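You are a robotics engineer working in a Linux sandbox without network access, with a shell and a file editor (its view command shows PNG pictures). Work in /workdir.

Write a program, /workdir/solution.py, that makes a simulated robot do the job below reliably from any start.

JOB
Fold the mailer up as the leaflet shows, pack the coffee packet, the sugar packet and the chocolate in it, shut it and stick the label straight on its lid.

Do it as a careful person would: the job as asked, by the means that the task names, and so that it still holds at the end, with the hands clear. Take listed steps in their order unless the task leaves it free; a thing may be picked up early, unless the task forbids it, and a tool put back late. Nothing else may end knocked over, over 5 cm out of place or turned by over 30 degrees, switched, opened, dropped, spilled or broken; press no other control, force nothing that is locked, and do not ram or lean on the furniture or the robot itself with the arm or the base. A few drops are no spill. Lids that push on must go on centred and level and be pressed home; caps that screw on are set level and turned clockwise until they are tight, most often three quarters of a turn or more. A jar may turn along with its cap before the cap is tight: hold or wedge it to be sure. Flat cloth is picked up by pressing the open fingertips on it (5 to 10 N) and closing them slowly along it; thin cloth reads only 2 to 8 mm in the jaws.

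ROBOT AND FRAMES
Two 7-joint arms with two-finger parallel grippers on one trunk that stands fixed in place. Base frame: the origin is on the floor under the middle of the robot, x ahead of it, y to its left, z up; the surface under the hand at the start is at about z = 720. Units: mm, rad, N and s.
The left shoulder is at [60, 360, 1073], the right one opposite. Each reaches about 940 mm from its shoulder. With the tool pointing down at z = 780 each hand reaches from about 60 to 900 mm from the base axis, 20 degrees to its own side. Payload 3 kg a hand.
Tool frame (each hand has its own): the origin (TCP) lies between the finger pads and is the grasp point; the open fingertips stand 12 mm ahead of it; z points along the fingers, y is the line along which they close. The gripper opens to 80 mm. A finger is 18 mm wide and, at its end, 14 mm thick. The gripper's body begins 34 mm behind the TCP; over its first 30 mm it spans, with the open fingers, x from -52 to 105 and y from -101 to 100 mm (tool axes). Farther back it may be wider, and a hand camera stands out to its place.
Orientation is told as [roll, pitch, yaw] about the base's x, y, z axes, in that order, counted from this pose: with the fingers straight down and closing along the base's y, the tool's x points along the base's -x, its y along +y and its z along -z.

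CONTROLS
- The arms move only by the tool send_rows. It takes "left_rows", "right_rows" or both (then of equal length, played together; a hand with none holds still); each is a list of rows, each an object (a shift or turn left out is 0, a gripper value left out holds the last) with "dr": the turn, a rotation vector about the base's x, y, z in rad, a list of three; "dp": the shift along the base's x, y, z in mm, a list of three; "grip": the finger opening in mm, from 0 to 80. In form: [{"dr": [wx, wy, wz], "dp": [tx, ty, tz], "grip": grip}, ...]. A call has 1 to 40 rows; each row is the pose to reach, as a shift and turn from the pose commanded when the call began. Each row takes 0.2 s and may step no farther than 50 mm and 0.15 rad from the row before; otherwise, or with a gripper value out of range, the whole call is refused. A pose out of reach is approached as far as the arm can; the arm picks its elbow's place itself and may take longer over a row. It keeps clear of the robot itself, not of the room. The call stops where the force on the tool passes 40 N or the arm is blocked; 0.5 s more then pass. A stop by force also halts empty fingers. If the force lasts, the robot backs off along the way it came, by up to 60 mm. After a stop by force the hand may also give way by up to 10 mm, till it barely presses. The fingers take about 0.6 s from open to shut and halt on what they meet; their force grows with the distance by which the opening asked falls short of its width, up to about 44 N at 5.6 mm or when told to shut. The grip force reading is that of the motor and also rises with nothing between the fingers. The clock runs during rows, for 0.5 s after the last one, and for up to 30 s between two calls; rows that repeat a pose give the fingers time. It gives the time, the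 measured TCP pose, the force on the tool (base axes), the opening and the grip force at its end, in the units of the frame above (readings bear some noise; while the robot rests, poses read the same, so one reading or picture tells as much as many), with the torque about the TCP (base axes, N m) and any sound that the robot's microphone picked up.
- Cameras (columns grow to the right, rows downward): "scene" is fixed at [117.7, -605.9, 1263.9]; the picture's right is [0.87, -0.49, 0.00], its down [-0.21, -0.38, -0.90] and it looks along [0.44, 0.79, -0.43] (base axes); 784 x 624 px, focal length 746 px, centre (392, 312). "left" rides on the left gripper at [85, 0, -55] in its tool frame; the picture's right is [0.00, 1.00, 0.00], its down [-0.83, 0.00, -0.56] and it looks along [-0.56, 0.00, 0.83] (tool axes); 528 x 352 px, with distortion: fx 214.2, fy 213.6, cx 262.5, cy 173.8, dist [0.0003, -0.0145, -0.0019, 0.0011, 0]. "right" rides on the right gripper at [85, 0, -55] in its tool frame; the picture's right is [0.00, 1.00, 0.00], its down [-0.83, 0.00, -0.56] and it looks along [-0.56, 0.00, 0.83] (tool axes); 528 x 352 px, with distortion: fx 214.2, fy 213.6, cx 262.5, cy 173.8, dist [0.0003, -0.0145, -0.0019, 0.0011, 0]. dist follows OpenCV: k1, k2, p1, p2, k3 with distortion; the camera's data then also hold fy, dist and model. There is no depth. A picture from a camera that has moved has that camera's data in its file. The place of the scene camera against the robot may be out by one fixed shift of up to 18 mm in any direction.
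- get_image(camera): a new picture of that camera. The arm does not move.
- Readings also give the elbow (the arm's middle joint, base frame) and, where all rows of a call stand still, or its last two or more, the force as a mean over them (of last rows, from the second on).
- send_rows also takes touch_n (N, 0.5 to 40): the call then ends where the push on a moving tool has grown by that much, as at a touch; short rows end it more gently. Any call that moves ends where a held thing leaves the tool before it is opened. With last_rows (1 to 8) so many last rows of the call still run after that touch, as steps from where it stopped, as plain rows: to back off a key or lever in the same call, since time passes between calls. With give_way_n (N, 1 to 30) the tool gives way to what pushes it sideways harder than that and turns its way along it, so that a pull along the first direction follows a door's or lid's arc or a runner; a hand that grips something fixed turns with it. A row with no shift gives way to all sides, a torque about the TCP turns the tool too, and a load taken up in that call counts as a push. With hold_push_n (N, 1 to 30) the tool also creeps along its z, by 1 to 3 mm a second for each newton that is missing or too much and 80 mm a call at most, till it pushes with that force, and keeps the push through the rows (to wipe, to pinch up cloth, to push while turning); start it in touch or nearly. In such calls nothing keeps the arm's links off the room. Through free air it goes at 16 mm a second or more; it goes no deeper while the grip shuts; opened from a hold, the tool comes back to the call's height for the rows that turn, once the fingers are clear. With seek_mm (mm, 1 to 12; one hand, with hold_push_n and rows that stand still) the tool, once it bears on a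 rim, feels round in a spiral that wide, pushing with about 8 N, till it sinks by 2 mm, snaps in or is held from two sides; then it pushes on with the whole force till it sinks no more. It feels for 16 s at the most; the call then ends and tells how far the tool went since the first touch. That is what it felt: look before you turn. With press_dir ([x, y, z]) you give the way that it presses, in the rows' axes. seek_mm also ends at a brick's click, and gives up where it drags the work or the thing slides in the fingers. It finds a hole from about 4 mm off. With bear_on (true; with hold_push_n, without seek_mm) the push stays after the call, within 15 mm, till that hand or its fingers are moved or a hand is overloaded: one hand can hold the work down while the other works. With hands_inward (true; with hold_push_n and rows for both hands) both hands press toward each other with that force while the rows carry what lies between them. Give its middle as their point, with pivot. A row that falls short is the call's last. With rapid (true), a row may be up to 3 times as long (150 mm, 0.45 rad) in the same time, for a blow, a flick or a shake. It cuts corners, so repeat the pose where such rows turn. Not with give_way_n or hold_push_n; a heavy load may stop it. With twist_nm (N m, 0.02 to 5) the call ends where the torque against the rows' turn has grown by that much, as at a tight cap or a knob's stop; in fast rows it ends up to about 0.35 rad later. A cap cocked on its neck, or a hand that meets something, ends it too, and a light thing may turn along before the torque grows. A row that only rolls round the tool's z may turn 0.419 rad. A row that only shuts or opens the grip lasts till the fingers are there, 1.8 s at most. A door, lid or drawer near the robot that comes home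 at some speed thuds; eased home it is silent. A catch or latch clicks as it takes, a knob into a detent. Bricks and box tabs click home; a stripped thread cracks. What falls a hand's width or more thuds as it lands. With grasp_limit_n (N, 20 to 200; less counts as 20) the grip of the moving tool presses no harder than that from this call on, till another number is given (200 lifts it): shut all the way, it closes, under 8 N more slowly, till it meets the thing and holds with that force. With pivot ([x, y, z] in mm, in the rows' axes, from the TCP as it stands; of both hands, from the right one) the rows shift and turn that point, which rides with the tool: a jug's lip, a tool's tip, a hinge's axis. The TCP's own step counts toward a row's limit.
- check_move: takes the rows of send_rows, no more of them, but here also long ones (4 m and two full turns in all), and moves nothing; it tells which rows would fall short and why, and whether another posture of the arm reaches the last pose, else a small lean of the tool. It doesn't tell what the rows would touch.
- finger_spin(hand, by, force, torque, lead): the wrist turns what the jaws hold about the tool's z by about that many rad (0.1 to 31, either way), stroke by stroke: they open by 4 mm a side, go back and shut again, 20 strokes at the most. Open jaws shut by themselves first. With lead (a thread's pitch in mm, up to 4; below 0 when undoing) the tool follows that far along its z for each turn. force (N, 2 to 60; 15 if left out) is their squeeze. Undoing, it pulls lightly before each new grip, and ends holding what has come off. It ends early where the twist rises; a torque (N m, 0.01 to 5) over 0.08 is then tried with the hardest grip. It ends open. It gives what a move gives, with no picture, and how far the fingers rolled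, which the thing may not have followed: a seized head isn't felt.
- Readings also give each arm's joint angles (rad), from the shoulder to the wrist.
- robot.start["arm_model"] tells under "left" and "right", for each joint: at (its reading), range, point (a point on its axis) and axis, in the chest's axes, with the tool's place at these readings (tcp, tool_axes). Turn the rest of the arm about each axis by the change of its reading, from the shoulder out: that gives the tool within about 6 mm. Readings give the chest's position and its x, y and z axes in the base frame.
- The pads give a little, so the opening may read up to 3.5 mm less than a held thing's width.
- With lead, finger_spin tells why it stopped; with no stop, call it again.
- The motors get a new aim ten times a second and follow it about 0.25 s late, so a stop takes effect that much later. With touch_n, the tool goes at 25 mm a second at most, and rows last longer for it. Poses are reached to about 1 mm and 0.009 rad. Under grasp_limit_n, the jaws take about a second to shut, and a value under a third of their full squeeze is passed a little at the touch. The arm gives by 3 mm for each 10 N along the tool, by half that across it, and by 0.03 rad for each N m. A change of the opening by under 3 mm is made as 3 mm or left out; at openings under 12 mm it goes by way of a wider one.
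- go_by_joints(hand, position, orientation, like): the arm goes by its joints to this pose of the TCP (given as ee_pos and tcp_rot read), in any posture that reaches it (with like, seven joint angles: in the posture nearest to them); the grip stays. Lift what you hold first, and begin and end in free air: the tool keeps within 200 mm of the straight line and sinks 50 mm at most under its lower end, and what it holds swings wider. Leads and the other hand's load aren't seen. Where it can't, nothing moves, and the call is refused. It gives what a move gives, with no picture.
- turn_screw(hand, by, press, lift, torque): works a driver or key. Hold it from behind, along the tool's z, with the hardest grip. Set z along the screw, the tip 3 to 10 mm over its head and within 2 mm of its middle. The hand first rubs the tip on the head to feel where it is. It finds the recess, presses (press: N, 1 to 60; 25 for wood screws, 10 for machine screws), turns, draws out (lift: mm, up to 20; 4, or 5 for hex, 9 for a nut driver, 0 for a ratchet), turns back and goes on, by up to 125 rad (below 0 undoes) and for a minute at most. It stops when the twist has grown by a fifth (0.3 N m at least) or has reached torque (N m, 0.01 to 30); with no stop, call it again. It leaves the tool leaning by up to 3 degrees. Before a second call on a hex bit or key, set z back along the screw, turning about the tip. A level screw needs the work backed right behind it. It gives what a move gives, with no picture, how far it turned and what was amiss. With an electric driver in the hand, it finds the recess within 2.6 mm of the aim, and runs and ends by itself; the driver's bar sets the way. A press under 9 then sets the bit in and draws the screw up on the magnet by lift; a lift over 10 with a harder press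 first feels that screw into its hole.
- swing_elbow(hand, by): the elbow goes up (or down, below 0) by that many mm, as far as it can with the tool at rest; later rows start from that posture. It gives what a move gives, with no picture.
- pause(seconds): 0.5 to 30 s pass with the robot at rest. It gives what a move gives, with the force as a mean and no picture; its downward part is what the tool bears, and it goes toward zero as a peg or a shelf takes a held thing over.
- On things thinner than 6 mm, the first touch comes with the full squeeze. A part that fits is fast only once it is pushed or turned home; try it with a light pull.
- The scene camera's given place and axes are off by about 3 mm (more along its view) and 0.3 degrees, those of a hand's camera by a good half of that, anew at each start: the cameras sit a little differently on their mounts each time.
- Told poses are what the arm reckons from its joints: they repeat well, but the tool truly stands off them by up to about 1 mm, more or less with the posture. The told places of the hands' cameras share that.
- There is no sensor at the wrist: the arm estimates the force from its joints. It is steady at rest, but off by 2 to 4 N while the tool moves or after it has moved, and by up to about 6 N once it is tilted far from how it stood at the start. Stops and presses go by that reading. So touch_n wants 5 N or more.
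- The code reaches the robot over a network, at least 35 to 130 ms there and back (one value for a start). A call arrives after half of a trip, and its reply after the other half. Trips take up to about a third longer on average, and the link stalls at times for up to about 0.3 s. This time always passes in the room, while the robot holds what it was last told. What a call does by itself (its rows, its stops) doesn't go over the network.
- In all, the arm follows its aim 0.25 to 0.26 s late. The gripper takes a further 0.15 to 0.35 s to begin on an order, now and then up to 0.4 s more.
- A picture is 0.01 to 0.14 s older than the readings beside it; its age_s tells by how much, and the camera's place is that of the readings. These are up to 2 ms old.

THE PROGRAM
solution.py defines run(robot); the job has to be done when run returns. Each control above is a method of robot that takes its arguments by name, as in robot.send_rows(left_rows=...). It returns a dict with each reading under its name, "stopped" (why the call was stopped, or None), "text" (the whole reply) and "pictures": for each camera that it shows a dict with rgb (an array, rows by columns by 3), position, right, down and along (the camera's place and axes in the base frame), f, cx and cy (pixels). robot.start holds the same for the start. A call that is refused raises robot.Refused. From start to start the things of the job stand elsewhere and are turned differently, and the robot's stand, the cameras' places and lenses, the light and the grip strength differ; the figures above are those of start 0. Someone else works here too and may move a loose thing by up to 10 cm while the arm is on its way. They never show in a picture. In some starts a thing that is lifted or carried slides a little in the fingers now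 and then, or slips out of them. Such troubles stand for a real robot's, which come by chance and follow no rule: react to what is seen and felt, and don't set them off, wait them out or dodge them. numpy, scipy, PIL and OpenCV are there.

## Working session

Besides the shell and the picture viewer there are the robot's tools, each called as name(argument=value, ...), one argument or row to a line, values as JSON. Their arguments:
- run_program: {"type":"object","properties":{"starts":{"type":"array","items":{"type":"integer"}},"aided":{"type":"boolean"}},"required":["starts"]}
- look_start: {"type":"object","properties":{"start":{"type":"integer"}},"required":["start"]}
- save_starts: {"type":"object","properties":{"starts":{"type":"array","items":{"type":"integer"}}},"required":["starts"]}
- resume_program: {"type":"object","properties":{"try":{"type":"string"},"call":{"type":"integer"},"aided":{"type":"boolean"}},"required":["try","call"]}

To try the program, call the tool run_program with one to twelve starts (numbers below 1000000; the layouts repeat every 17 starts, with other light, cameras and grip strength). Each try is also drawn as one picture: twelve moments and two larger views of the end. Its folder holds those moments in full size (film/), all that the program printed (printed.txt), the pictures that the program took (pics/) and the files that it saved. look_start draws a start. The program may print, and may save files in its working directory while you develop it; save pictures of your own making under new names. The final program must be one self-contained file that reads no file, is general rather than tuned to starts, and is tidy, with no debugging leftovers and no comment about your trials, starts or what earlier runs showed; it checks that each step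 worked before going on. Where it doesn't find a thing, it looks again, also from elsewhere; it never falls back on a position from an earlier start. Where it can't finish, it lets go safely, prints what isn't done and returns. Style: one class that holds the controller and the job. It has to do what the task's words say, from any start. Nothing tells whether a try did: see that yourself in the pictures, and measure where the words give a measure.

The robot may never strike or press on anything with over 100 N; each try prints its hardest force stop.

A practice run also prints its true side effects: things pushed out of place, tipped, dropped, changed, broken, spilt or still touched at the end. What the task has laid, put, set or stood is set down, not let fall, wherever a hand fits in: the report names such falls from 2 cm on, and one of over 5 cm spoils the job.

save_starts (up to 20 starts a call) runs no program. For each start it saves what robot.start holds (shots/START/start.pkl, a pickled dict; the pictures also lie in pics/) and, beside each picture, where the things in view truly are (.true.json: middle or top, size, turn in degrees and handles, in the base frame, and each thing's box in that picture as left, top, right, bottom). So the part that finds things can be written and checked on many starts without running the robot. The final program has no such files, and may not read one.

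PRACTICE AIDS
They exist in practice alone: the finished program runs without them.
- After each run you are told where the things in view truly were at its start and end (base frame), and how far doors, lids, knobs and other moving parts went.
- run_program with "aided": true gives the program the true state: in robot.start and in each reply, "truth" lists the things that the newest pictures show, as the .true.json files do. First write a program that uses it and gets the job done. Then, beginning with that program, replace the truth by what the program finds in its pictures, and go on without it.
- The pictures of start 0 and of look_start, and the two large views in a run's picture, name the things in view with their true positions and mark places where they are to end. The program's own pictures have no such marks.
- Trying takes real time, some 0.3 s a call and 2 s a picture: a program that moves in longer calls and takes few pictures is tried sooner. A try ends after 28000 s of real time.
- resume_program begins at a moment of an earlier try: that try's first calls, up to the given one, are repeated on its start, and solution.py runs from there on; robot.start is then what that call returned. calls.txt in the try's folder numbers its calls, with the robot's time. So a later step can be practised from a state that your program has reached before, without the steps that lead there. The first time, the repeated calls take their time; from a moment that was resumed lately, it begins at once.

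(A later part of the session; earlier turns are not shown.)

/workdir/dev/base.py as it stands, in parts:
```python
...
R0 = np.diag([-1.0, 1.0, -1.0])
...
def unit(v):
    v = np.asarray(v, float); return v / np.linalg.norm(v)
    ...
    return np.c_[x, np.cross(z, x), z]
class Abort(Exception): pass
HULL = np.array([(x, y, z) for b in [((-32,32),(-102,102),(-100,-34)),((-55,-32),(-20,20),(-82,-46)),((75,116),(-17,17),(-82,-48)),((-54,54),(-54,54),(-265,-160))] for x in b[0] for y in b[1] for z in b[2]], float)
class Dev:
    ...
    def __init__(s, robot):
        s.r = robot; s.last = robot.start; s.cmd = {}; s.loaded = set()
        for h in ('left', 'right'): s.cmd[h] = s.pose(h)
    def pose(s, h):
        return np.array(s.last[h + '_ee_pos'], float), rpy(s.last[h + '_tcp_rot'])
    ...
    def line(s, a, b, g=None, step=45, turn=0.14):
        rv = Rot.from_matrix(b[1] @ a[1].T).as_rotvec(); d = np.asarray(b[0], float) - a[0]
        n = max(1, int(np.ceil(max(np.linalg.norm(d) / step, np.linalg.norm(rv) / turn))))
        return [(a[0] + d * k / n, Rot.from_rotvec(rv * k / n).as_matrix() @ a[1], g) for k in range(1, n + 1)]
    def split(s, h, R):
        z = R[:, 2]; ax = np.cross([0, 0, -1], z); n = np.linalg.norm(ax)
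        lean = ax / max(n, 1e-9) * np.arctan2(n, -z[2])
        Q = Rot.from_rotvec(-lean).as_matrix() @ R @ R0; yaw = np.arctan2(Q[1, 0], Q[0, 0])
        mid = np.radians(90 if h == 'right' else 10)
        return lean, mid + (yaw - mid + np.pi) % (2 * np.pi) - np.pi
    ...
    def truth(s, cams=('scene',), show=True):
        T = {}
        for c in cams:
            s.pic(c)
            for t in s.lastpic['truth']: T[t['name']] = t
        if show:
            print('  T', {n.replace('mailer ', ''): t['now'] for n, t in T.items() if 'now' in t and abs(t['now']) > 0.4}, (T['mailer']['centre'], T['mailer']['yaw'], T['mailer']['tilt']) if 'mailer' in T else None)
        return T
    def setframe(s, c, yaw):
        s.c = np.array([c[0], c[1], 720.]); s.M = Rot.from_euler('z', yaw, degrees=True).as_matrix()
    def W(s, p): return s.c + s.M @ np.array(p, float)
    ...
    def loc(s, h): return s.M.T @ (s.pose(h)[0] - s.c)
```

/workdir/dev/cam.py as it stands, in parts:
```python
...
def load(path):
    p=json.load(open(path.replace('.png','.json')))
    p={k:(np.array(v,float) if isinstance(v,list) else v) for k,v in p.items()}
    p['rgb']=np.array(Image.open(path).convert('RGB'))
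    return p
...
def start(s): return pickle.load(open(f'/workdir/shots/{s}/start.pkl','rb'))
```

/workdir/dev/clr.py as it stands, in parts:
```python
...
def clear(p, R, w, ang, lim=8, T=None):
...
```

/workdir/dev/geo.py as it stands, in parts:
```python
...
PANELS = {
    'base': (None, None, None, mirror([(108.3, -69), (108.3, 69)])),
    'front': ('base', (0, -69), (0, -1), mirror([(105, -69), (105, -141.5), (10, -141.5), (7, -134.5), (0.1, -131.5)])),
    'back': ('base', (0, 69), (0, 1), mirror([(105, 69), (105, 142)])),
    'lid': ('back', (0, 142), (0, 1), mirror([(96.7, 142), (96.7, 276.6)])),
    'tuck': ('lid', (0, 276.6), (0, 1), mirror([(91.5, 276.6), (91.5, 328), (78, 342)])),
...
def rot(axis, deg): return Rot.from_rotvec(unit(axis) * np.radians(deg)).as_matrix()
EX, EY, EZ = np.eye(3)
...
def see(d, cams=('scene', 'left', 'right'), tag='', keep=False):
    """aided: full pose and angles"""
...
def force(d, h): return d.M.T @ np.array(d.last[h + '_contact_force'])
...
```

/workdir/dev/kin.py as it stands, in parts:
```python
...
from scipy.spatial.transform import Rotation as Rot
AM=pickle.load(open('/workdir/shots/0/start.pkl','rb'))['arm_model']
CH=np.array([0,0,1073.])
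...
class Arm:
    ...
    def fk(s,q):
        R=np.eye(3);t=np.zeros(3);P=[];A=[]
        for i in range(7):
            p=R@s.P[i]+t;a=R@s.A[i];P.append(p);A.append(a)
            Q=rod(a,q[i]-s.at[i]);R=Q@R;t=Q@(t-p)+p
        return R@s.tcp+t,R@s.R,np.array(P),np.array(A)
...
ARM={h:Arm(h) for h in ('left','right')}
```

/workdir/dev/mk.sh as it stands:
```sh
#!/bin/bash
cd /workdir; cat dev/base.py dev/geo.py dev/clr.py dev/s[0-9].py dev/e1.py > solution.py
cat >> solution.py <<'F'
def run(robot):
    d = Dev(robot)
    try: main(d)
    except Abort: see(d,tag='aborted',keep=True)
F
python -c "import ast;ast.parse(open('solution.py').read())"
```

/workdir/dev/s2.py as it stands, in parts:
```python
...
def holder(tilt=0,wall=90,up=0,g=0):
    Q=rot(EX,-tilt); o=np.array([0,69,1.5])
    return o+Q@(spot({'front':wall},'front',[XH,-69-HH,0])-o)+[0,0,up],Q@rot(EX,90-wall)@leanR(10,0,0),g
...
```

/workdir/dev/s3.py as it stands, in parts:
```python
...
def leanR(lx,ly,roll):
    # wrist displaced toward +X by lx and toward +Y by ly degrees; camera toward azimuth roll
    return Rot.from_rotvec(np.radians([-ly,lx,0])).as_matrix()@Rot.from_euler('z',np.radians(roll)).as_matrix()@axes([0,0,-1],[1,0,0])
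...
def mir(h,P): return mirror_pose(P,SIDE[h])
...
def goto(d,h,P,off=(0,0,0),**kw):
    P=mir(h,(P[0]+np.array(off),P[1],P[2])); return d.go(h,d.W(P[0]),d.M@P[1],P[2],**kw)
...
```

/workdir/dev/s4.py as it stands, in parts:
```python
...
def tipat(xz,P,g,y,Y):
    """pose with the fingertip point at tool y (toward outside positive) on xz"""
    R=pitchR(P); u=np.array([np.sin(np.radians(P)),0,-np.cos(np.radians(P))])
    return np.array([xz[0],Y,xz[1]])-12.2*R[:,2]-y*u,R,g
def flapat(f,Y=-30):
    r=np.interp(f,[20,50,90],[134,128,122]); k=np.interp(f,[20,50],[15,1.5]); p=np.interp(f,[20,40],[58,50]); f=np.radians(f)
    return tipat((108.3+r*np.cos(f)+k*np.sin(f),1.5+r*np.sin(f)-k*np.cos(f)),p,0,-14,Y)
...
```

resume_program(
  try="049_start7",
  call=235,
  aided=true,
)

```text
start 7: the program ran to its end; ended at 361 s after 48 calls; force stops 0; side effects: parcel front is still touched; parcel right side is still touched; parcel right inner is still touched; picture: runs/054_start7/film.png
truly, at the start (base frame, mm): mailer middle [485.0, -36.0, 721.0], turned -91.0 degrees; coffee packet middle [521.0, 327.0, 738.0], turned -94.0 degrees; mailer inside top [489.0, -36.0, 723.0], turned -91.0 degrees; sugar packet middle [608.0, 315.0, 737.0], turned -99.0 degrees; chocolate middle [695.0, 304.0, 736.0], turned -95.0 degrees; label middle [667.0, -465.0, 795.0], turned -89.0 degrees; order board middle [615.0, 315.0, 735.0], turned -97.0 degrees; mailer right outer wall middle [482.0, -181.0, 721.0], turned to 0.0 degrees (shut 90.0, open 0.0); mailer left inner wall middle [490.0, 188.0, 721.0], turned to 0.0 degrees (shut 90.0, open 0.0); mailer right wall top middle [481.0, -221.0, 721.0], turned to 0.0 degrees (shut 90.0, open 0.0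); mailer right back ear middle [587.0, -175.0, 721.0], turned to 0.0 degrees (shut 90.0, open 0.0); mailer left wall top middle [490.0, 149.0, 721.0], turned to 0.0 degrees (shut 90.0, open 0.0); mailer right inner wall middle [480.0, -260.0, 721.0], turned to 0.0 degrees (shut 90.0, open 0.0); mailer right front ear middle [378.0, -170.0, 721.0], turned to -0.0 degrees (shut 90.0, open 0.0); mailer back wall middle [591.0, -38.0, 721.0], turned to -0.0 degrees (shut 90.0, open 0.0); mailer left outer wall middle [489.0, 109.0, 721.0], turned to 0.0 degrees (shut 90.0, open 0.0)
truly, at the end (base frame, mm): mailer middle [447.0, -26.0, 722.0], turned -88.0 degrees; coffee packet middle [521.0, 327.0, 738.0], turned -94.0 degrees; sugar packet middle [608.0, 315.0, 737.0], turned -99.0 degrees; chocolate middle [695.0, 304.0, 736.0], turned -95.0 degrees; label middle [667.0, -465.0, 795.0], turned -89.0 degrees; mailer right wall top middle [450.0, -135.0, 798.0], turned to 32.4 degrees (shut 90.0, open 0.0); mailer right inner wall middle [449.0, -98.0, 796.0], turned to 66.1 degrees (shut 90.0, open 0.0); mailer right front ear middle [412.0, -133.0, 757.0], turned to 89.5 degrees (shut 90.0, open 0.0); mailer left front ear middle [405.0, 80.0, 757.0], turned to 84.9 degrees (shut 90.0, open 0.0); mailer right outer wall middle [450.0, -136.0, 758.0], turned to 88.0 degrees (shut 90.0, open 0.0); mailer front wall middle [377.0, -28.0, 758.0], turned to 89.0 degrees (shut 90.0, open 0.0); mailer right back ear middle [496.0, -130.0, 763.0], turned to 89.1 degrees (shut 90.0, open 0.0); mailer left outer wall middle [443.0, 119.0, 722.0], turned to 0.4 degrees (shut 90.0, open 0.0); mailer left back ear middle [490.0, 86.0, 762.0], turned to 78.4 degrees (shut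 90.0, open 0.0); mailer left wall top middle [441.0, 159.0, 722.0], turned to 0.1 degrees (shut 90.0, open 0.0); mailer right lid wing middle [548.0, -148.0, 860.0], turned to 5.4 degrees (shut 90.0, open 0.0)
truly, parts that move: mailer right outer wall turns from 90 (shut) to 0 (open) degrees: 0 at the start, 0 to 90.8 on the way, 88 at the end; mailer left inner wall turns from 90 (shut) to 0 (open) degrees: 0 at the start, 0 to 0 on the way, -0 at the end; mailer right wall top turns from 90 (shut) to 0 (open) degrees: 0 at the start, -0.1 to 56.2 on the way, 32.4 at the end; mailer right back ear turns from 90 (shut) to 0 (open) degrees: 0 at the start, -49.5 to 130.5 on the way, 89.1 at the end; mailer left wall top turns from 90 (shut) to 0 (open) degrees: 0 at the start, 0 to 0.1 on the way, 0.1 at the end; mailer right inner wall turns from 90 (shut) to 0 (open) degrees: 0 at the start, 0 to 105.1 on the way, 66.1 at the end; mailer right front ear turns from 90 (shut) to 0 (open) degrees: -0 at the start, -0 to 144.7 on the way, 89.5 at the end; mailer back wall turns from 90 (shut) to 0 (open) degrees: -0 at the start, -1.3 to 153.3 on the way, 77.3 at the end
78 wingL=7 bearR=88
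up t347 [446.  -28.8 720.1] [  0.3  -0.2 -88.9] front=89 back=76 fearR=89 wingR=5 outerR=83 fearL=85 bearL=78 wingL~7 bearR=88 topR=9 innerR=2
 t351 [446.  -28.8 720.1] [  0.3  -0.2 -88.9] front=89 back=76 fearR=90 wingR=5 outerR=90 fearL=85 bearL=78 wingL~7 bearR=95 topR=44 innerR=14
  elb  (array([ 152.,  180., 1329.]), '1.21 0.42 -0.29 2.50 1.18 0.23 -1.75') (array([ 209., -305., 1358.]), '0.25 0.26 0.20 2.57 1.57 0.58 -1.06')
  elb  (array([ 152.,  180., 1329.]), '1.21 0.42 -0.29 2.49 1.18 0.23 -1.75') (array([ 198., -268., 1354.]), '0.54 0.28 0.10 2.57 1.11 0.26 -0.46')
   swing time: 354.5
  elb  (array([ 152.,  180., 1329.]), '1.21 0.42 -0.29 2.49 1.18 0.23 -1.75') (array([ 198., -268., 1354.]), '0.54 0.28 0.10 2.57 1.11 0.25 -0.46')
SHORT right hand out of reach, approached as far as the arm can: row 2 (row 2: the arm would meet the other arm; short by 2.0 mm and 0.07 rad)
  elb  (array([ 152.,  179., 1329.]), '1.21 0.42 -0.29 2.49 1.18 0.23 -1.75') (array([ 198., -268., 1354.]), '0.53 0.28 0.10 2.57 1.11 0.26 -0.47')
 t355 [446.  -29.  720.3] [  0.3   0.  -89. ] front=89 back=77 fearR=90 wingR=5 outerR=90 fearL=85 bearL=78 wingL~7 bearR=97 topR=56 innerR=35
SHORT right hand out of reach, approached as far as the arm can: row 1 (row 1: the arm would meet the other arm; short by 3.0 mm and 0.105 rad)
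roll t356 [446.  -28.9 720.4] [  0.4   0.  -89. ] front=89 back~77 fearR=90 wingR=5 outerR=90 fearL=85 bearL=78 wingL~7 bearR=97 topR=56 innerR=35
    [0.1 0.4 1.8] [-7.  -0.7 25.6] 54.2
SHORT right hand out of reach, approached as far as the arm can: row 1 (row 1: the arm would meet the other arm; short by 11.0 mm and 0.105 rad)
roll t358 [446.3 -28.9 720.4] [  0.4   0.  -88.8] front=89 back~77 fearR=99 wingR=5 outerR=91 fearL=85 bearL=78 wingL~7 bearR=96 topR=52 innerR=46
    [ 8.3  0.1 -3.4] [-8.5 -2.2 26.7] 40.3
SHORT right hand out of reach, approached as far as the arm can: row 1 (row 1: the arm would meet the other arm; short by 11.0 mm and 0.105 rad)
shut t359 [447.  -24.1 720.4] [  0.4  -0.  -87.8] front=89 back~77 fearR=102 wingR=5 outerR=91 fearL=85 bearL=78 wingL~7 bearR=92 topR=25 innerR=105
    [24.8  3.7  1.2] [-15.4  -1.   26.1] 16.6
SHORT right hand out of reach, approached as far as the arm can: row 1 (row 1: the arm would meet the other arm; short by 11.0 mm and 0.105 rad)
open t361 [447. -26. 720.] [  0.3  -0.2 -88.4] front=89 back~77 fearR=90 wingR=5 outerR=88 fearL=85 bearL=78 wingL~7 bearR=89 topR=32 innerR=66
```

```bash
cd /workdir; head -8 runs/054_start7/printed.txt; cat > /tmp/k1.py <<'E'
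exec(open('/workdir/dev/kin.py').read())
np.set_printoptions(suppress=True,precision=0,linewidth=200)
for h,q in (('left',[1.21,0.42,-0.29,2.49,1.18,0.23,-1.75]),('right',[0.54,0.28,0.10,2.57,1.11,0.26,-0.46]),('right',[1.14,0.32,-0.47,2.55,1.27,0.38,-0.52])):
    p,R,P,A=ARM[h].fk(q); print(h,p,R[:,2].round(2).tolist()); print(P); print(A.round(2).tolist())
print(ARM['left'].rng.round(2).tolist(),ARM['right'].rng.round(2).tolist())
E
python /tmp/k1.py
```

```text
 t331 [445.2 -29.6 720.1] [  0.3  -0.2 -88.7] front=89 back=73 fearR=86 outerR=46 fearL=85 bearL=78 wingL=7
   swing time: 332.3
  elb  (array([ 151.,  180., 1330.]), '1.22 0.42 -0.30 2.50 1.18 0.23 -1.75') (array([ 281., -299., 1306.]), '0.15 0.53 0.35 1.67 -0.21 0.97 0.53')
 t332 [445.2 -29.6 719.9] [  0.3  -0.2 -88.7] front=89 back=73 fearR=86 outerR=46 fearL=85 bearL=78 wingL=7
bear left [-3.7 -2.1 28.5] [-75.6 -69.3  54.1] 1
restored t341 [445.8 -29.6 720.3] [  0.3   0.  -88.7] front=90 back=92 fearR=86 outerR=44 fearL=85 bearL=78 wingL=7 bearR=88
up t347 [446.  -28.8 720.1] [  0.3  -0.2 -88.9] front=89 back=76 fearR=89 wingR=5 outerR=83 fearL=85 bearL=78 wingL~7 bearR=88 topR=9 innerR=2
 t351 [446.  -28.8 720.1] [  0.3  -0.2 -88.9] front=89 back=76 fearR=90 wingR=5 outerR=90 fearL=85 bearL=78 wingL~7 bearR=95 topR=44 innerR=14
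left [377.  43. 774.] [0.01, -0.18, -0.98]
[[  60.  360. 1073.]
 [  60.  360. 1073.]
 [ 106.  239. 1362.]
 [ 153.  180. 1329.]
 [ 288.   63.  980.]
 [ 288.   63.  980.]
 [ 376.   61.  872.]]
[[0.0, 0.0, -1.0], [0.94, 0.35, 0.0], [-0.14, 0.38, -0.91], [0.8, 0.58, 0.12], [-0.24, 0.13, 0.96], [-0.2, 0.96, -0.18], [-0.01, 0.18, 0.98]]
right [ 421. -119.  801.] [-0.02, 0.31, -0.95]
[[  60. -360. 1073.]
 [  60. -360. 1073.]
 [ 135. -315. 1377.]
 [ 198. -267. 1354.]
 [ 345. -147. 1010.]
 [ 345. -147. 1010.]
 [ 423. -150.  896.]]
[[0.0, 0.0, 1.0], [-0.51, 0.86, 0.0], [0.24, 0.14, 0.96], [-0.59, 0.8, 0.03], [0.22, 0.19, -0.96], [0.43, 0.86, 0.27], [-0.02, 0.31, -0.95]]
right [ 420. -119.  800.] [-0.01, 0.28, -0.96]
[[  60. -360. 1073.]
 [  60. -360. 1073.]
 [ 101. -270. 1373.]
 [ 165. -222. 1350.]
 [ 345. -136. 1012.]
 [ 345. -136. 1012.]
 [ 421. -147.  896.]]
[[0.0, 0.0, 1.0], [-0.91, 0.42, 0.0], [0.13, 0.29, 0.95], [-0.63, 0.76, -0.14], [0.32, 0.09, -0.94], [0.49, 0.84, 0.24], [-0.01, 0.28, -0.96]]
[[-2.86, 2.86], [-1.73, 1.73], [-2.86, 2.86], [0.1, 3.04], [-2.86, 2.86], [-0.58, 3.12], [-3.65, 2.08]] [[-2.86, 2.86], [-1.73, 1.73], [-2.86, 2.86], [0.1, 3.04], [-2.86, 2.86], [-0.58, 3.12], [-3.65, 2.08]]
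```

```bash
cd /workdir; cat > dev/e1.py <<'E'
def main(d):
    d.setframe([445,-30],-90); U=np.array([0,0,100.]); h='right'
    import builtins; pr=builtins.print
    goto(d,h,tipat((260,200),80,0,0,-25),U)
    for X,hh,le in ((75,54,10),(68,48,0),(75,54,0),(88,58,0),(88,58,10),(75,54,-10)):
        d.loaded.clear(); goto(d,'left',(np.array([X,-69,hh+1.5]),leanR(le,0,0),0),U); out=[]; d.loaded.add('left')
        for Y in (-25,5):
            goto(d,h,tipat((190,62),90,54,27,Y),U)
            builtins.print=lambda *a,**k:None
            for x in range(170,100,-6):
                goto(d,h,tipat((x,62),90,54,27,Y),U)
                if 'out of reach' in d.last['text']: break
            builtins.print=pr
            out.append((Y,x,round(d.loc(h)[0]+27))); 
            goto(d,h,tipat((190,62),90,54,27,Y),U)
        print(X,hh,le,out,*[' '.join('%.2f'%v for v in d.last[k+'_joint angles'])+' |' for k in ('left','right')])
E
bash dev/mk.sh
```

```text
(no output)
```

run_program(
  starts=[7],
  aided=true,
)

```text
start 7: the program ran to its end; ended at 140 s after 175 calls; force stops 0; side effects: none; picture: runs/055_start7/film.png
truly, at the start (base frame, mm): mailer middle [485.0, -36.0, 721.0], turned -91.0 degrees; coffee packet middle [521.0, 327.0, 738.0], turned -94.0 degrees; mailer inside top [489.0, -36.0, 723.0], turned -91.0 degrees; sugar packet middle [608.0, 315.0, 737.0], turned -99.0 degrees; chocolate middle [695.0, 304.0, 736.0], turned -95.0 degrees; label middle [667.0, -465.0, 795.0], turned -89.0 degrees; order board middle [615.0, 315.0, 735.0], turned -97.0 degrees; mailer right outer wall middle [482.0, -181.0, 721.0], turned to 0.0 degrees (shut 90.0, open 0.0); mailer left inner wall middle [490.0, 188.0, 721.0],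 turned to 0.0 degrees (shut 90.0, open 0.0); mailer right wall top middle [481.0, -221.0, 721.0], turned to 0.0 degrees (shut 90.0, open 0.0); mailer right back ear middle [587.0, -175.0, 721.0], turned to 0.0 degrees (shut 90.0, open 0.0); mailer left wall top middle [490.0, 149.0, 721.0], turned to 0.0 degrees (shut 90.0, open 0.0); mailer right inner wall middle [480.0, -260.0, 721.0], turned to 0.0 degrees (shut 90.0, open 0.0); mailer right front ear middle [378.0, -170.0, 721.0], turned to -0.0 degrees (shut 90.0, open 0.0); mailer back wall middle [591.0, -38.0, 721.0], turned to -0.0 degrees (shut 90.0, open 0.0); mailer left outer wall middle [489.0, 109.0, 721.0], turned to 0.0 degrees (shut 90.0, open 0.0)
truly, at the end (base frame, mm): mailer middle [485.0, -36.0, 721.0], turned -91.0 degrees; coffee packet middle [521.0, 327.0, 738.0], turned -94.0 degrees; mailer inside top [489.0, -36.0, 723.0], turned -91.0 degrees; sugar packet middle [608.0, 315.0, 737.0], turned -99.0 degrees; chocolate middle [695.0, 304.0, 736.0], turned -95.0 degrees; label middle [667.0, -465.0, 795.0], turned -89.0 degrees; mailer left front ear middle [384.0, 103.0, 721.0], turned to -0.0 degrees (shut 90.0, open 0.0); mailer front wall middle [380.0, -34.0, 721.0], turned to 0.0 degrees (shut 90.0, open 0.0); mailer right outer wall middle [482.0, -181.0, 721.0], turned to 0.0 degrees (shut 90.0, open 0.0); mailer right wall top middle [481.0, -221.0, 721.0], turned to 0.0 degrees (shut 90.0, open 0.0); mailer right front ear middle [378.0, -170.0, 721.0], turned to -0.0 degrees (shut 90.0, open 0.0); mailer right inner wall middle [480.0, -260.0, 721.0], turned to 0.0 degrees (shut 90.0, open 0.0); mailer left outer wall middle [489.0, 109.0, 721.0], turned to 0.0 degrees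 (shut 90.0, open 0.0); mailer left wall top middle [490.0, 149.0, 721.0], turned to 0.0 degrees (shut 90.0, open 0.0); mailer right back ear middle [587.0, -175.0, 721.0], turned to 0.0 degrees (shut 90.0, open 0.0); mailer left inner wall middle [490.0, 188.0, 721.0], turned to 0.0 degrees (shut 90.0, open 0.0)
truly, parts that move: mailer right outer wall turns from 90 (shut) to 0 (open) degrees: 0 at the start, 0 to 0 on the way, 0 at the end; mailer left inner wall turns from 90 (shut) to 0 (open) degrees: 0 at the start, 0 to 0 on the way, 0 at the end; mailer right wall top turns from 90 (shut) to 0 (open) degrees: 0 at the start, 0 to 0 on the way, 0 at the end; mailer right back ear turns from 90 (shut) to 0 (open) degrees: 0 at the start, 0 to 0 on the way, 0 at the end; mailer left wall top turns from 90 (shut) to 0 (open) degrees: 0 at the start, 0 to 0 on the way, 0 at the end; mailer right inner wall turns from 90 (shut) to 0 (open) degrees: 0 at the start, 0 to 0 on the way, 0 at the end; mailer right front ear turns from 90 (shut) to 0 (open) degrees: -0 at the start, -0 to -0 on the way, -0 at the end; mailer back wall turns from 90 (shut) to 0 (open) degrees: -0 at the start, -0 to -0 on the way, -0 at the end
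75 54 10 [(-25, 104, 104), (5, 104, 104)] 0.48 0.05 0.30 2.65 0.34 0.33 -1.10 | 0.28 -0.04 0.12 2.65 0.01 0.53 0.40 |
68 48 0 [(-25, 104, 105), (5, 104, 104)] 0.54 0.10 0.25 2.56 -0.06 0.48 -0.73 | 0.27 -0.03 0.14 2.65 0.02 0.52 0.38 |
75 54 0 [(-25, 104, 104), (5, 104, 105)] 0.53 0.07 0.25 2.58 -0.04 0.49 -0.76 | 0.26 -0.04 0.15 2.65 0.02 0.52 0.39 |
88 58 0 [(-25, 104, 104), (5, 104, 104)] 0.52 0.04 0.24 2.61 -0.02 0.49 -0.79 | 0.24 -0.04 0.16 2.65 0.01 0.52 0.40 |
88 58 10 [(-25, 104, 104), (5, 104, 104)] 0.50 0.02 0.27 2.68 0.36 0.34 -1.13 | 0.23 -0.04 0.17 2.65 0.02 0.53 0.38 |
75 54 -10 [(-25, 104, 105), (5, 104, 105)] 0.56 0.12 0.24 2.48 -0.23 0.69 -0.57 | 0.23 -0.04 0.18 2.65 0.00 0.53 0.41 |
```

```bash
cd /workdir; cat > dev/e1.py <<'E'
def elb(d,tag=''):
    print('  elb',tag,*[(np.array(d.last[h+'_elbow']).round(), ' '.join('%.2f'%v for v in d.last[h+'_joint angles'])) for h in ('left','right')])
def swing(d,h,by=100):
    try: d.last=d.r.swing_elbow(hand=h,by=by); print('   swing',by,[l for l in d.last['text'].split('\n') if not l.startswith(('left_','right_','time','chest'))])
    except d.r.Refused as e: print('   refused',str(e)[:150])
def main(d):
    see(d); d.loaded.add('left'); h='right'; o='left'
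    for by in (20,100,-20,-40,60): swing(d,'left',by); elb(d); print(d.loc('left'),force(d,'left'))
    see(d)
E
bash dev/mk.sh
```

```text
(no output)
```

resume_program(
  try="049_start7",
  call=235,
  aided=true,
)

```text
start 7: the program ran to its end; ended at 337 s after 11 calls; force stops 0; side effects: parcel front is still touched; picture: runs/056_start7/film.png
truly, at the start (base frame, mm): mailer middle [485.0, -36.0, 721.0], turned -91.0 degrees; coffee packet middle [521.0, 327.0, 738.0], turned -94.0 degrees; mailer inside top [489.0, -36.0, 723.0], turned -91.0 degrees; sugar packet middle [608.0, 315.0, 737.0], turned -99.0 degrees; chocolate middle [695.0, 304.0, 736.0], turned -95.0 degrees; label middle [667.0, -465.0, 795.0], turned -89.0 degrees; order board middle [615.0, 315.0, 735.0], turned -97.0 degrees; mailer right outer wall middle [482.0, -181.0, 721.0], turned to 0.0 degrees (shut 90.0, open 0.0); mailer left inner wall middle [490.0, 188.0, 721.0], turned to 0.0 degrees (shut 90.0, open 0.0); mailer right wall top middle [481.0, -221.0, 721.0], turned to 0.0 degrees (shut 90.0, open 0.0); mailer right back ear middle [587.0, -175.0, 721.0], turned to 0.0 degrees (shut 90.0, open 0.0); mailer left wall top middle [490.0, 149.0, 721.0], turned to 0.0 degrees (shut 90.0, open 0.0); mailer right inner wall middle [480.0, -260.0, 721.0], turned to 0.0 degrees (shut 90.0, open 0.0); mailer right front ear middle [378.0, -170.0, 721.0], turned to -0.0 degrees (shut 90.0, open 0.0); mailer back wall middle [591.0, -38.0, 721.0], turned to -0.0 degrees (shut 90.0, open 0.0); mailer left outer wall middle [489.0, 109.0, 721.0], turned to 0.0 degrees (shut 90.0, open 0.0)
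truly, at the end (base frame, mm): mailer middle [445.0, -30.0, 722.0], turned -89.0 degrees; mailer inside top [449.0, -30.0, 723.0], turned -89.0 degrees; sugar packet middle [608.0, 315.0, 737.0], turned -99.0 degrees; label middle [667.0, -465.0, 795.0], turned -89.0 degrees; mailer left front ear middle [405.0, 77.0, 757.0], turned to 85.0 degrees (shut 90.0, open 0.0); mailer front wall middle [376.0, -31.0, 758.0], turned to 89.1 degrees (shut 90.0, open 0.0); mailer tuck flap middle [589.0, -27.0, 950.0], turned to -0.2 degrees (shut 90.0, open 0.0); mailer left outer wall middle [443.0, 115.0, 722.0], turned to 0.2 degrees (shut 90.0, open 0.0); mailer left back ear middle [493.0, 82.0, 764.0], turned to 78.4 degrees (shut 90.0, open 0.0); mailer lid middle [557.0, -28.0, 855.0], turned to -1.2 degrees (shut 90.0, open 0.0); mailer right lid wing middle [560.0, -153.0, 856.0], turned to 0.0 degrees (shut 90.0, open 0.0); mailer back wall middle [525.0, -28.0, 757.0], turned to 72.7 degrees (shut 90.0, open 0.0); mailer left inner wall middle [441.0, 194.0, 722.0], turned to -0.0 degrees (shut 90.0, open 0.0); mailer right front ear middle [409.0, -137.0, 757.0], turned to 86.2 degrees (shut 90.0, open 0.0); mailer left lid wing middle [552.0, 96.0, 857.0], turned to 7.3 degrees (shut 90.0, open 0.0); mailer right outer wall middle [447.0, -163.0, 748.0], turned to 46.3 degrees (shut 90.0, open 0.0)
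truly, parts that move: mailer right outer wall turns from 90 (shut) to 0 (open) degrees: 0 at the start, 0 to 46.4 on the way, 46.3 at the end; mailer left inner wall turns from 90 (shut) to 0 (open) degrees: 0 at the start, 0 to 0 on the way, -0 at the end; mailer right wall top turns from 90 (shut) to 0 (open) degrees: 0 at the start, 0 to 0 on the way, 0 at the end; mailer right back ear turns from 90 (shut) to 0 (open) degrees: 0 at the start, 0 to 0 on the way, 0 at the end; mailer left wall top turns from 90 (shut) to 0 (open) degrees: 0 at the start, 0 to 0 on the way, 0 at the end; mailer right inner wall turns from 90 (shut) to 0 (open) degrees: 0 at the start, 0 to 0 on the way, 0 at the end; mailer right front ear turns from 90 (shut) to 0 (open) degrees: -0 at the start, -0 to 86.2 on the way, 86.2 at the end; mailer back wall turns from 90 (shut) to 0 (open) degrees: -0 at the start, -0 to 72.7 on the way, 72.7 at the end
 t331 [445.2 -29.6 719.9] [  0.3  -0.2 -88.7] front=89 back=73 fearR=86 outerR=46 fearL=85 bearL=78 wingL=7
   swing 20 []
  elb  (array([ 151.,  180., 1330.]), '1.22 0.42 -0.30 2.50 1.18 0.23 -1.75') (array([ 281., -299., 1306.]), '0.15 0.53 0.35 1.67 -0.21 0.97 0.53')
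[-75.6 -69.6  54.1] [-2.2 -0.1 15.7]
   swing 100 ['left hand out of reach, approached as far as the arm can: row 1']
  elb  (array([ 151.,  180., 1330.]), '1.22 0.42 -0.30 2.50 1.18 0.23 -1.75') (array([ 281., -299., 1306.]), '0.15 0.53 0.35 1.67 -0.21 0.97 0.53')
[-75.6 -69.5  54.1] [-2.1 -0.1 15.5]
   swing -20 []
  elb  (array([ 102.,  146., 1316.]), '1.61 0.52 -0.67 2.47 1.38 0.40 -1.86') (array([ 281., -299., 1306.]), '0.15 0.53 0.35 1.67 -0.21 0.97 0.53')
[-75.5 -69.7  54.2] [-2.2 -0.2 16.3]
   swing -40 []
  elb  (array([  30.,  104., 1273.]), '1.96 0.75 -1.01 2.46 1.57 0.68 -1.90') (array([ 281., -299., 1306.]), '0.15 0.53 0.35 1.67 -0.21 0.97 0.53')
[-75.4 -69.8  54.3] [-0.6 -0.5 18.8]
   swing 60 []
  elb  (array([ 137.,  170., 1327.]), '1.35 0.44 -0.42 2.49 1.21 0.27 -1.76') (array([ 281., -299., 1306.]), '0.15 0.53 0.35 1.67 -0.21 0.97 0.53')
[-75.1 -69.6  54.6] [-0.7  0.2 18.5]
 t337 [445.  -30.  720.1] [  0.3  -0.2 -89. ] front=89 back=73 fearR=86 outerR=46 fearL=85 bearL=78 wingL=7
```

```bash
cd /workdir; cat >> dev/base.py <<'E'
    def chain(s, h, q):
        m = s.model[h]; R = np.eye(3); t = np.zeros(3); P = []; A = []
        for point, axis, turn in zip(m['point'], m['axis'], np.array(q) - m['at']):
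            p = R @ point + t; a = R @ unit(axis); P.append(p); A.append(a)
            Q = Rot.from_rotvec(a * turn).as_matrix(); R = Q @ R; t = Q @ (t - p) + p
        chest = np.array(s.last['chest position'])
        return R @ m['tcp'] + t + chest, R @ np.array(m['tool_axes']).T, np.array(P) + chest, np.array(A)
    def joints(s, h, p, R, out):
        sg = 1 if h == 'left' else -1; rng = np.array(s.model[h]['range'])
        q = np.array([0.2, 0.1, 0.2, 2.4, 0, 0.8, 0]); lean, yaw = s.split(h, R); q[6] = np.clip(-sg * 0 - yaw * (-sg) * -1 * -1, *rng[6]) * 0
        best = None
        for q7 in (-2.5, -0.8, 1.0):
            q = np.array([0.2, 0.1, 0.2, 2.4, 0, 0.8, q7])
            for _ in range(60):
                tcp, rot_, P, A = s.chain(h, q); side = sg * unit(np.cross([0, 0, 1], p - 200 * R[:, 2] - P[0]))
                e = np.r_[(p - tcp) / 300, Rot.from_matrix(R @ rot_.T).as_rotvec(), (out - (P[3] - P[0]) @ side) / 300]
                J = np.r_[np.cross(A, tcp - P).T / 300, A.T, [np.cross(A, P[3] - P) @ side / 300 * (np.arange(7) < 3)]]
                dq = J.T @ np.linalg.solve(J @ J.T + 1e-3 * np.eye(7), e)
                q = np.clip(q + dq * min(1, 0.3 / (np.abs(dq).max() + 1e-9)), rng[:, 0] + 0.05, rng[:, 1] - 0.05)
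            cost = 20 * np.linalg.norm(e) + abs(q[4]) * 0.3 + abs(q[6] + 0.8) * 0.05 + max(0, -q[5])
            if best is None or cost < best[0]: best = cost, q
        return best[1]
    def repose(s, h, out=70):
        p, R = s.cmd[h]; q = s.joints(h, p, R, out)
        s.last = s.r.go_by_joints(hand=h, position=[float(v) for v in p], orientation=[float(v) for v in Rot.from_matrix(R @ R0).as_euler('xyz')], like=[float(v) for v in q])
        s.cmd[h] = s.pose(h)
        print('  repose', h, ' '.join('%.2f' % v for v in q), '->', ' '.join('%.2f' % v for v in s.last[h + '_joint angles']), s.last['stopped'] or '')
E
python - <<'E'
import re
s=open('/workdir/dev/base.py').read()
s=s.replace("        q = np.array([0.2, 0.1, 0.2, 2.4, 0, 0.8, 0]); lean, yaw = s.split(h, R); q[6] = np.clip(-sg * 0 - yaw * (-sg) * -1 * -1, *rng[6]) * 0\n","")
s=s.replace("s.cmd = {}; s.loaded = set()","s.cmd = {}; s.loaded = set(); s.model = robot.start.get('arm_model') or MODEL")
import pickle
am=pickle.load(open('/workdir/shots/7/start.pkl','rb'))['arm_model']
s=s.replace("class Abort","MODEL = %r\nclass Abort"%am)
open('/workdir/dev/base.py','w').write(s)
print(len(repr(am)), pickle.load(open('/workdir/shots/7/start.pkl','rb')).keys())
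E
cat > /tmp/k2.py <<'E'
exec(open('/workdir/dev/lib.py').read())
import pickle,time
class RB: start=pickle.load(open('/workdir/shots/7/start.pkl','rb'))
d=Dev(RB); d.setframe([445,-30],-90)
for h,P in (('left',holder()),('right',holder()),('right',flapat(35)),('left',flapat(35)),('right',tipat((110.5,36),90,42,21,-25)),('left',tipat((110.5,36),90,42,21,-25))):
    P=mir(h,P)
    for out in (0,70,140):
        t=time.time(); q=d.joints(h,d.W(P[0]),d.M@P[1],out); c=d.chain(h,q)
        print(h,out,' '.join('%.2f'%v for v in q),'err %.1f'%np.linalg.norm(c[0]-d.W(P[0])),c[2][3],c[2][4],'%.2f'%(time.time()-t))
E
cat dev/lib.py; python /tmp/k2.py
```

```text
1521 dict_keys(['stopped', 'text', 'time', 'left_ee_pos', 'left_tcp_rot', 'left_contact_force', 'left_wrist_torque', 'left_gripper_width', 'left_gripper_force', 'left_joint angles', 'left_elbow', 'right_ee_pos', 'right_tcp_rot', 'right_contact_force', 'right_wrist_torque', 'right_gripper_width', 'right_gripper_force', 'right_joint angles', 'right_elbow', 'chest position', 'chest axes', 'pictures', 'arm_model'])
import glob
for _f in ['/workdir/dev/%s.py'%n for n in ('base','geo','clr')]+sorted(glob.glob('/workdir/dev/s[0-9].py')): exec(open(_f).read())
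class _D:
    M=np.eye(3); c=np.zeros(3)
    def W(s,p): return np.array(p,float)
    def WR(s,z,x): return axes(z,x)
D=_D()
left 0 0.64 0.38 0.20 2.57 0.61 0.08 -1.35 err 0.0 [ 204.7  231.6 1336.1] [290.2  99.9 976. ] 0.04
left 70 0.21 0.43 0.42 2.59 -0.44 0.06 -0.54 err 0.0 [ 249.8  285.2 1328. ] [330.6 155.2 966.3] 0.04
left 140 -0.16 0.57 0.69 2.51 -1.08 0.22 -0.07 err 0.0 [ 288.8  344.1 1305.4] [370.  167.5 964.1] 0.04
right 0 0.48 0.33 0.28 2.66 0.79 0.05 -1.62 err 0.0 [ 207.8 -257.1 1345.3] [ 288.1 -136.9  980.1] 0.04
right 70 0.05 0.39 0.44 2.70 -0.47 0.01 -0.65 err 0.0 [ 246.1 -315.8 1337.6] [ 322.8 -210.   967.2] 0.04
right 140 -0.33 0.52 0.70 2.61 -1.16 0.17 -0.12 err 0.0 [ 277.7 -379.1 1315.7] [ 365.1 -227.   964.2] 0.04
right 0 -0.27 0.26 0.35 2.67 1.31 0.60 -1.18 err 0.0 [ 217.5 -374.3 1358.6] [ 381.1 -332.3 1004. ] 0.04
right 70 -0.86 0.39 0.91 2.70 1.11 0.40 -1.07 err 0.0 [ 218.2 -444.7 1345.9] [ 372.3 -335.7 1001.4] 0.04
right 140 -1.15 0.57 1.11 2.75 0.72 0.23 -0.80 err 0.0 [ 210.9 -514.3 1318.2] [ 353.4 -346.8  992.8] 0.04
left 0 -0.10 0.28 0.36 2.64 1.47 0.55 -1.16 err 0.0 [ 222.7  347.1 1355.8] [ 380.1  272.7 1003.7] 0.04
left 70 -0.66 0.41 0.90 2.66 1.31 0.34 -1.10 err 0.0 [ 237.   416.2 1341.5] [ 375.3  274.5 1002.3] 0.04
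left 140 -0.94 0.61 1.13 2.71 0.99 0.14 -0.89 err 0.0 [ 243.9  485.8 1311.5] [359.6 282.4 996.1] 0.04
right 0 0.59 0.37 0.00 2.58 -0.00 0.19 0.59 err 0.0 [ 219.7 -253.5 1337. ] [ 346.8 -168.4  975.2] 0.04
right 70 0.08 0.42 0.38 2.54 -0.65 0.26 1.07 err 0.0 [ 255.9 -313.4 1330. ] [ 377.4 -196.5  975.2] 0.04
right 140 -0.33 0.56 0.74 2.49 -1.05 0.42 1.34 err 0.0 [ 285.2 -378.1 1308.8] [ 399.7 -205.1  975.2] 0.04
left 0 0.70 0.42 -0.00 2.47 0.00 0.25 0.70 err 0.0 [ 217.8  228.2 1326.7] [352.4 115.9 975.2] 0.04
left 70 0.22 0.47 0.38 2.43 -0.58 0.31 1.12 err 0.0 [ 260.3  283.9 1319.4] [381.4 138.6 975.2] 0.04
left 140 -0.17 0.61 0.72 2.39 -0.98 0.47 1.39 err 0.0 [ 297.1  344.4 1297. ] [403.9 146.  975.2] 0.04
```

```bash
cd /workdir; cat dev/cam.py | head -60; python - <<'E'
import json,glob
t=json.load(open(glob.glob('/workdir/shots/3/**/*scene*.true.json',recursive=True)[0]))
print(type(t), [ (x['name']) for x in (t if isinstance(t,list) else t['things'])][:40] if True else 0)
E
```

```text
import numpy as np, cv2, json, pickle
from PIL import Image
def load(path):
    p=json.load(open(path.replace('.png','.json')))
    p={k:(np.array(v,float) if isinstance(v,list) else v) for k,v in p.items()}
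    p['rgb']=np.array(Image.open(path).convert('RGB'))
    return p
def proj(p,P):
    P=np.atleast_2d(P)-p['position']
    x=P@p['right'];y=P@p['down'];z=P@p['along']
    x=x/z;y=y/z
    if 'dist' in p:
        k1,k2,p1,p2,k3=p['dist'];r2=x*x+y*y
        g=1+k1*r2+k2*r2*r2+k3*r2**3
        x,y=x*g+2*p1*x*y+p2*(r2+2*x*x),y*g+p1*(r2+2*y*y)+2*p2*x*y
    return np.c_[p['f']*x+p['cx'],p.get('fy',p['f'])*y+p['cy']]
def ray(p,uv):
    uv=np.atleast_2d(np.array(uv,float))
    K=np.array([[p['f'],0,p['cx']],[0,p.get('fy',p['f']),p['cy']],[0,0,1]])
    n=cv2.undistortPoints(uv.reshape(-1,1,2),K,np.array(p.get('dist',np.zeros(5)),float)).reshape(-1,2)
    return n[:,:1]*p['right']+n[:,1:]*p['down']+p['along']
def onz(p,uv,z):
    d=ray(p,uv);t=(z-p['position'][2])/d[:,2]
    return p['position']+d*t[:,None]
def ortho(p,c,ex,ey,ur,vr,res):
    u=np.arange(ur[0],ur[1],res);v=np.arange(vr[1],vr[0],-res)
    U,V=np.meshgrid(u,v)
    P=np.array(c)+U.reshape(-1,1)*np.array(ex)+V.reshape(-1,1)*np.array(ey)
    q=proj(p,P).astype(np.float32).reshape(len(v),len(u),2)
    bad=((P-p['position'])@p['along']<0.5*np.linalg.norm(P-p['position'],axis=1)).reshape(len(v),len(u))
    q[bad]=-1
    return cv2.remap(p['rgb'],q[...,0],q[...,1],cv2.INTER_CUBIC)
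def truth(s):
    T={}
    for c in ('scene','left','right'):
        for t in json.load(open(f'/workdir/shots/{s}/pics/000_{c}.true.json'))['things']: T[t['name']]=t
    return T
def start(s): return pickle.load(open(f'/workdir/shots/{s}/start.pkl','rb'))
<class 'dict'> ['mailer', 'coffee packet', 'mailer inside', 'sugar packet', 'chocolate', 'label', 'mailer right lid wing', 'mailer lid', 'mailer right back ear', 'mailer back wall', 'mailer tuck flap', 'mailer left inner wall', 'label feeder', 'mailer left wall top', 'order board', 'mailer left outer wall']
```

```bash
cd /workdir; cat > /tmp/lay.py <<'E'
exec(open('/workdir/dev/lib.py').read())
import importlib.util,sys
sys.path.insert(0,'/workdir/dev'); import cam
ims=[]; L={}
for s in range(17):
    T=cam.truth(s); im=np.full((300,380,3),255,np.uint8); sc=0.29
    px=lambda P:np.round(np.c_[190-np.array(P)[:,1]*sc,320-np.array(P)[:,0]*sc]).astype(np.int32)
    def rect(t,col,key='centre'):
        c=np.array(t[key][:2]); a,b=np.array(t['size'][:2])/2; Q=rot(EZ,t['yaw'])[:2,:2]
        P=np.array([(a,b),(-a,b),(-a,-b),(a,-b)])@Q.T+c; cv2.polylines(im,[px(P)],True,col,1); return P
    m=T['mailer']; Q=rot(EZ,m['yaw'])[:2,:2]
    for n,(par,_,_,poly) in PANELS.items(): cv2.polylines(im,[px(np.array(poly)@Q.T+m['centre'][:2])],True,(60,120,170),1)
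    o={}
    for n,col in (('order board',(0,0,0)),('coffee packet',(0,0,255)),('sugar packet',(0,200,230)),('chocolate',(0,160,0)),('label',(255,0,0)),('label feeder',(0,0,0))):
        if n in T: o[n]=rect(T[n],col)
    if 'label feeder' not in o:
        t=T['label']; c=np.array(t['centre'][:2]); o['label feeder']=rect({'centre':c+rot(EZ,t['yaw'])[:2,:2]@[0,26],'size':[120,118],'yaw':t['yaw']},(120,120,120))
    for n in T:
        if not n.startswith('mailer') and n not in o: print(s,n,T[n])
    p=cam.load('/workdir/shots/%d/pics/000_right.png'%s)
    for x in (300,400,500,600): cv2.line(im,tuple(px([(x,30)])[0]),tuple(px([(x,-30)])[0]),(200,200,200))
    cv2.putText(im,str(s),(3,15),0,0.5,(0,0,0)); cv2.rectangle(im,(0,0),(379,299),(180,180,180)); ims.append(im); L[s]=(m,o)
    if 'label feeder' in T and s<4: print(T['label feeder'],T['label'])
pickle.dump(L,open('/tmp/lay.pkl','wb'))
ims+= [ims[0]*0+255]*3
cv2.imwrite('/workdir/view/lay.png',np.vstack([np.hstack(ims[i:i+4]) for i in range(0,20,4)]))
E
python /tmp/lay.py
```

```text
{'name': 'label feeder', 'centre': [685.0, -242.0, 757.0], 'size': [120.0, 118.0, 75.0], 'yaw': -92.0, 'tilt': 0, 'foot_top_z': [720.0, 795.0], 'box': [25, 143, 154, 226]} {'name': 'label', 'centre': [659.0, -241.0, 795.0], 'size': [76.0, 114.0, 0.0], 'yaw': -92.0, 'tilt': 0, 'foot_top_z': [794.0, 796.0], 'box': [25, 145, 116, 215]}
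{'name': 'label feeder', 'centre': [636.0, -320.0, 757.0], 'size': [120.0, 118.0, 75.0], 'yaw': -116.0, 'tilt': 0, 'foot_top_z': [720.0, 795.0], 'box': [56, 10, 175, 132]} {'name': 'label', 'centre': [613.0, -309.0, 795.0], 'size': [76.0, 114.0, 0.0], 'yaw': -116.0, 'tilt': 0, 'foot_top_z': [794.0, 796.0], 'box': [74, -8, 144, 111]}
```

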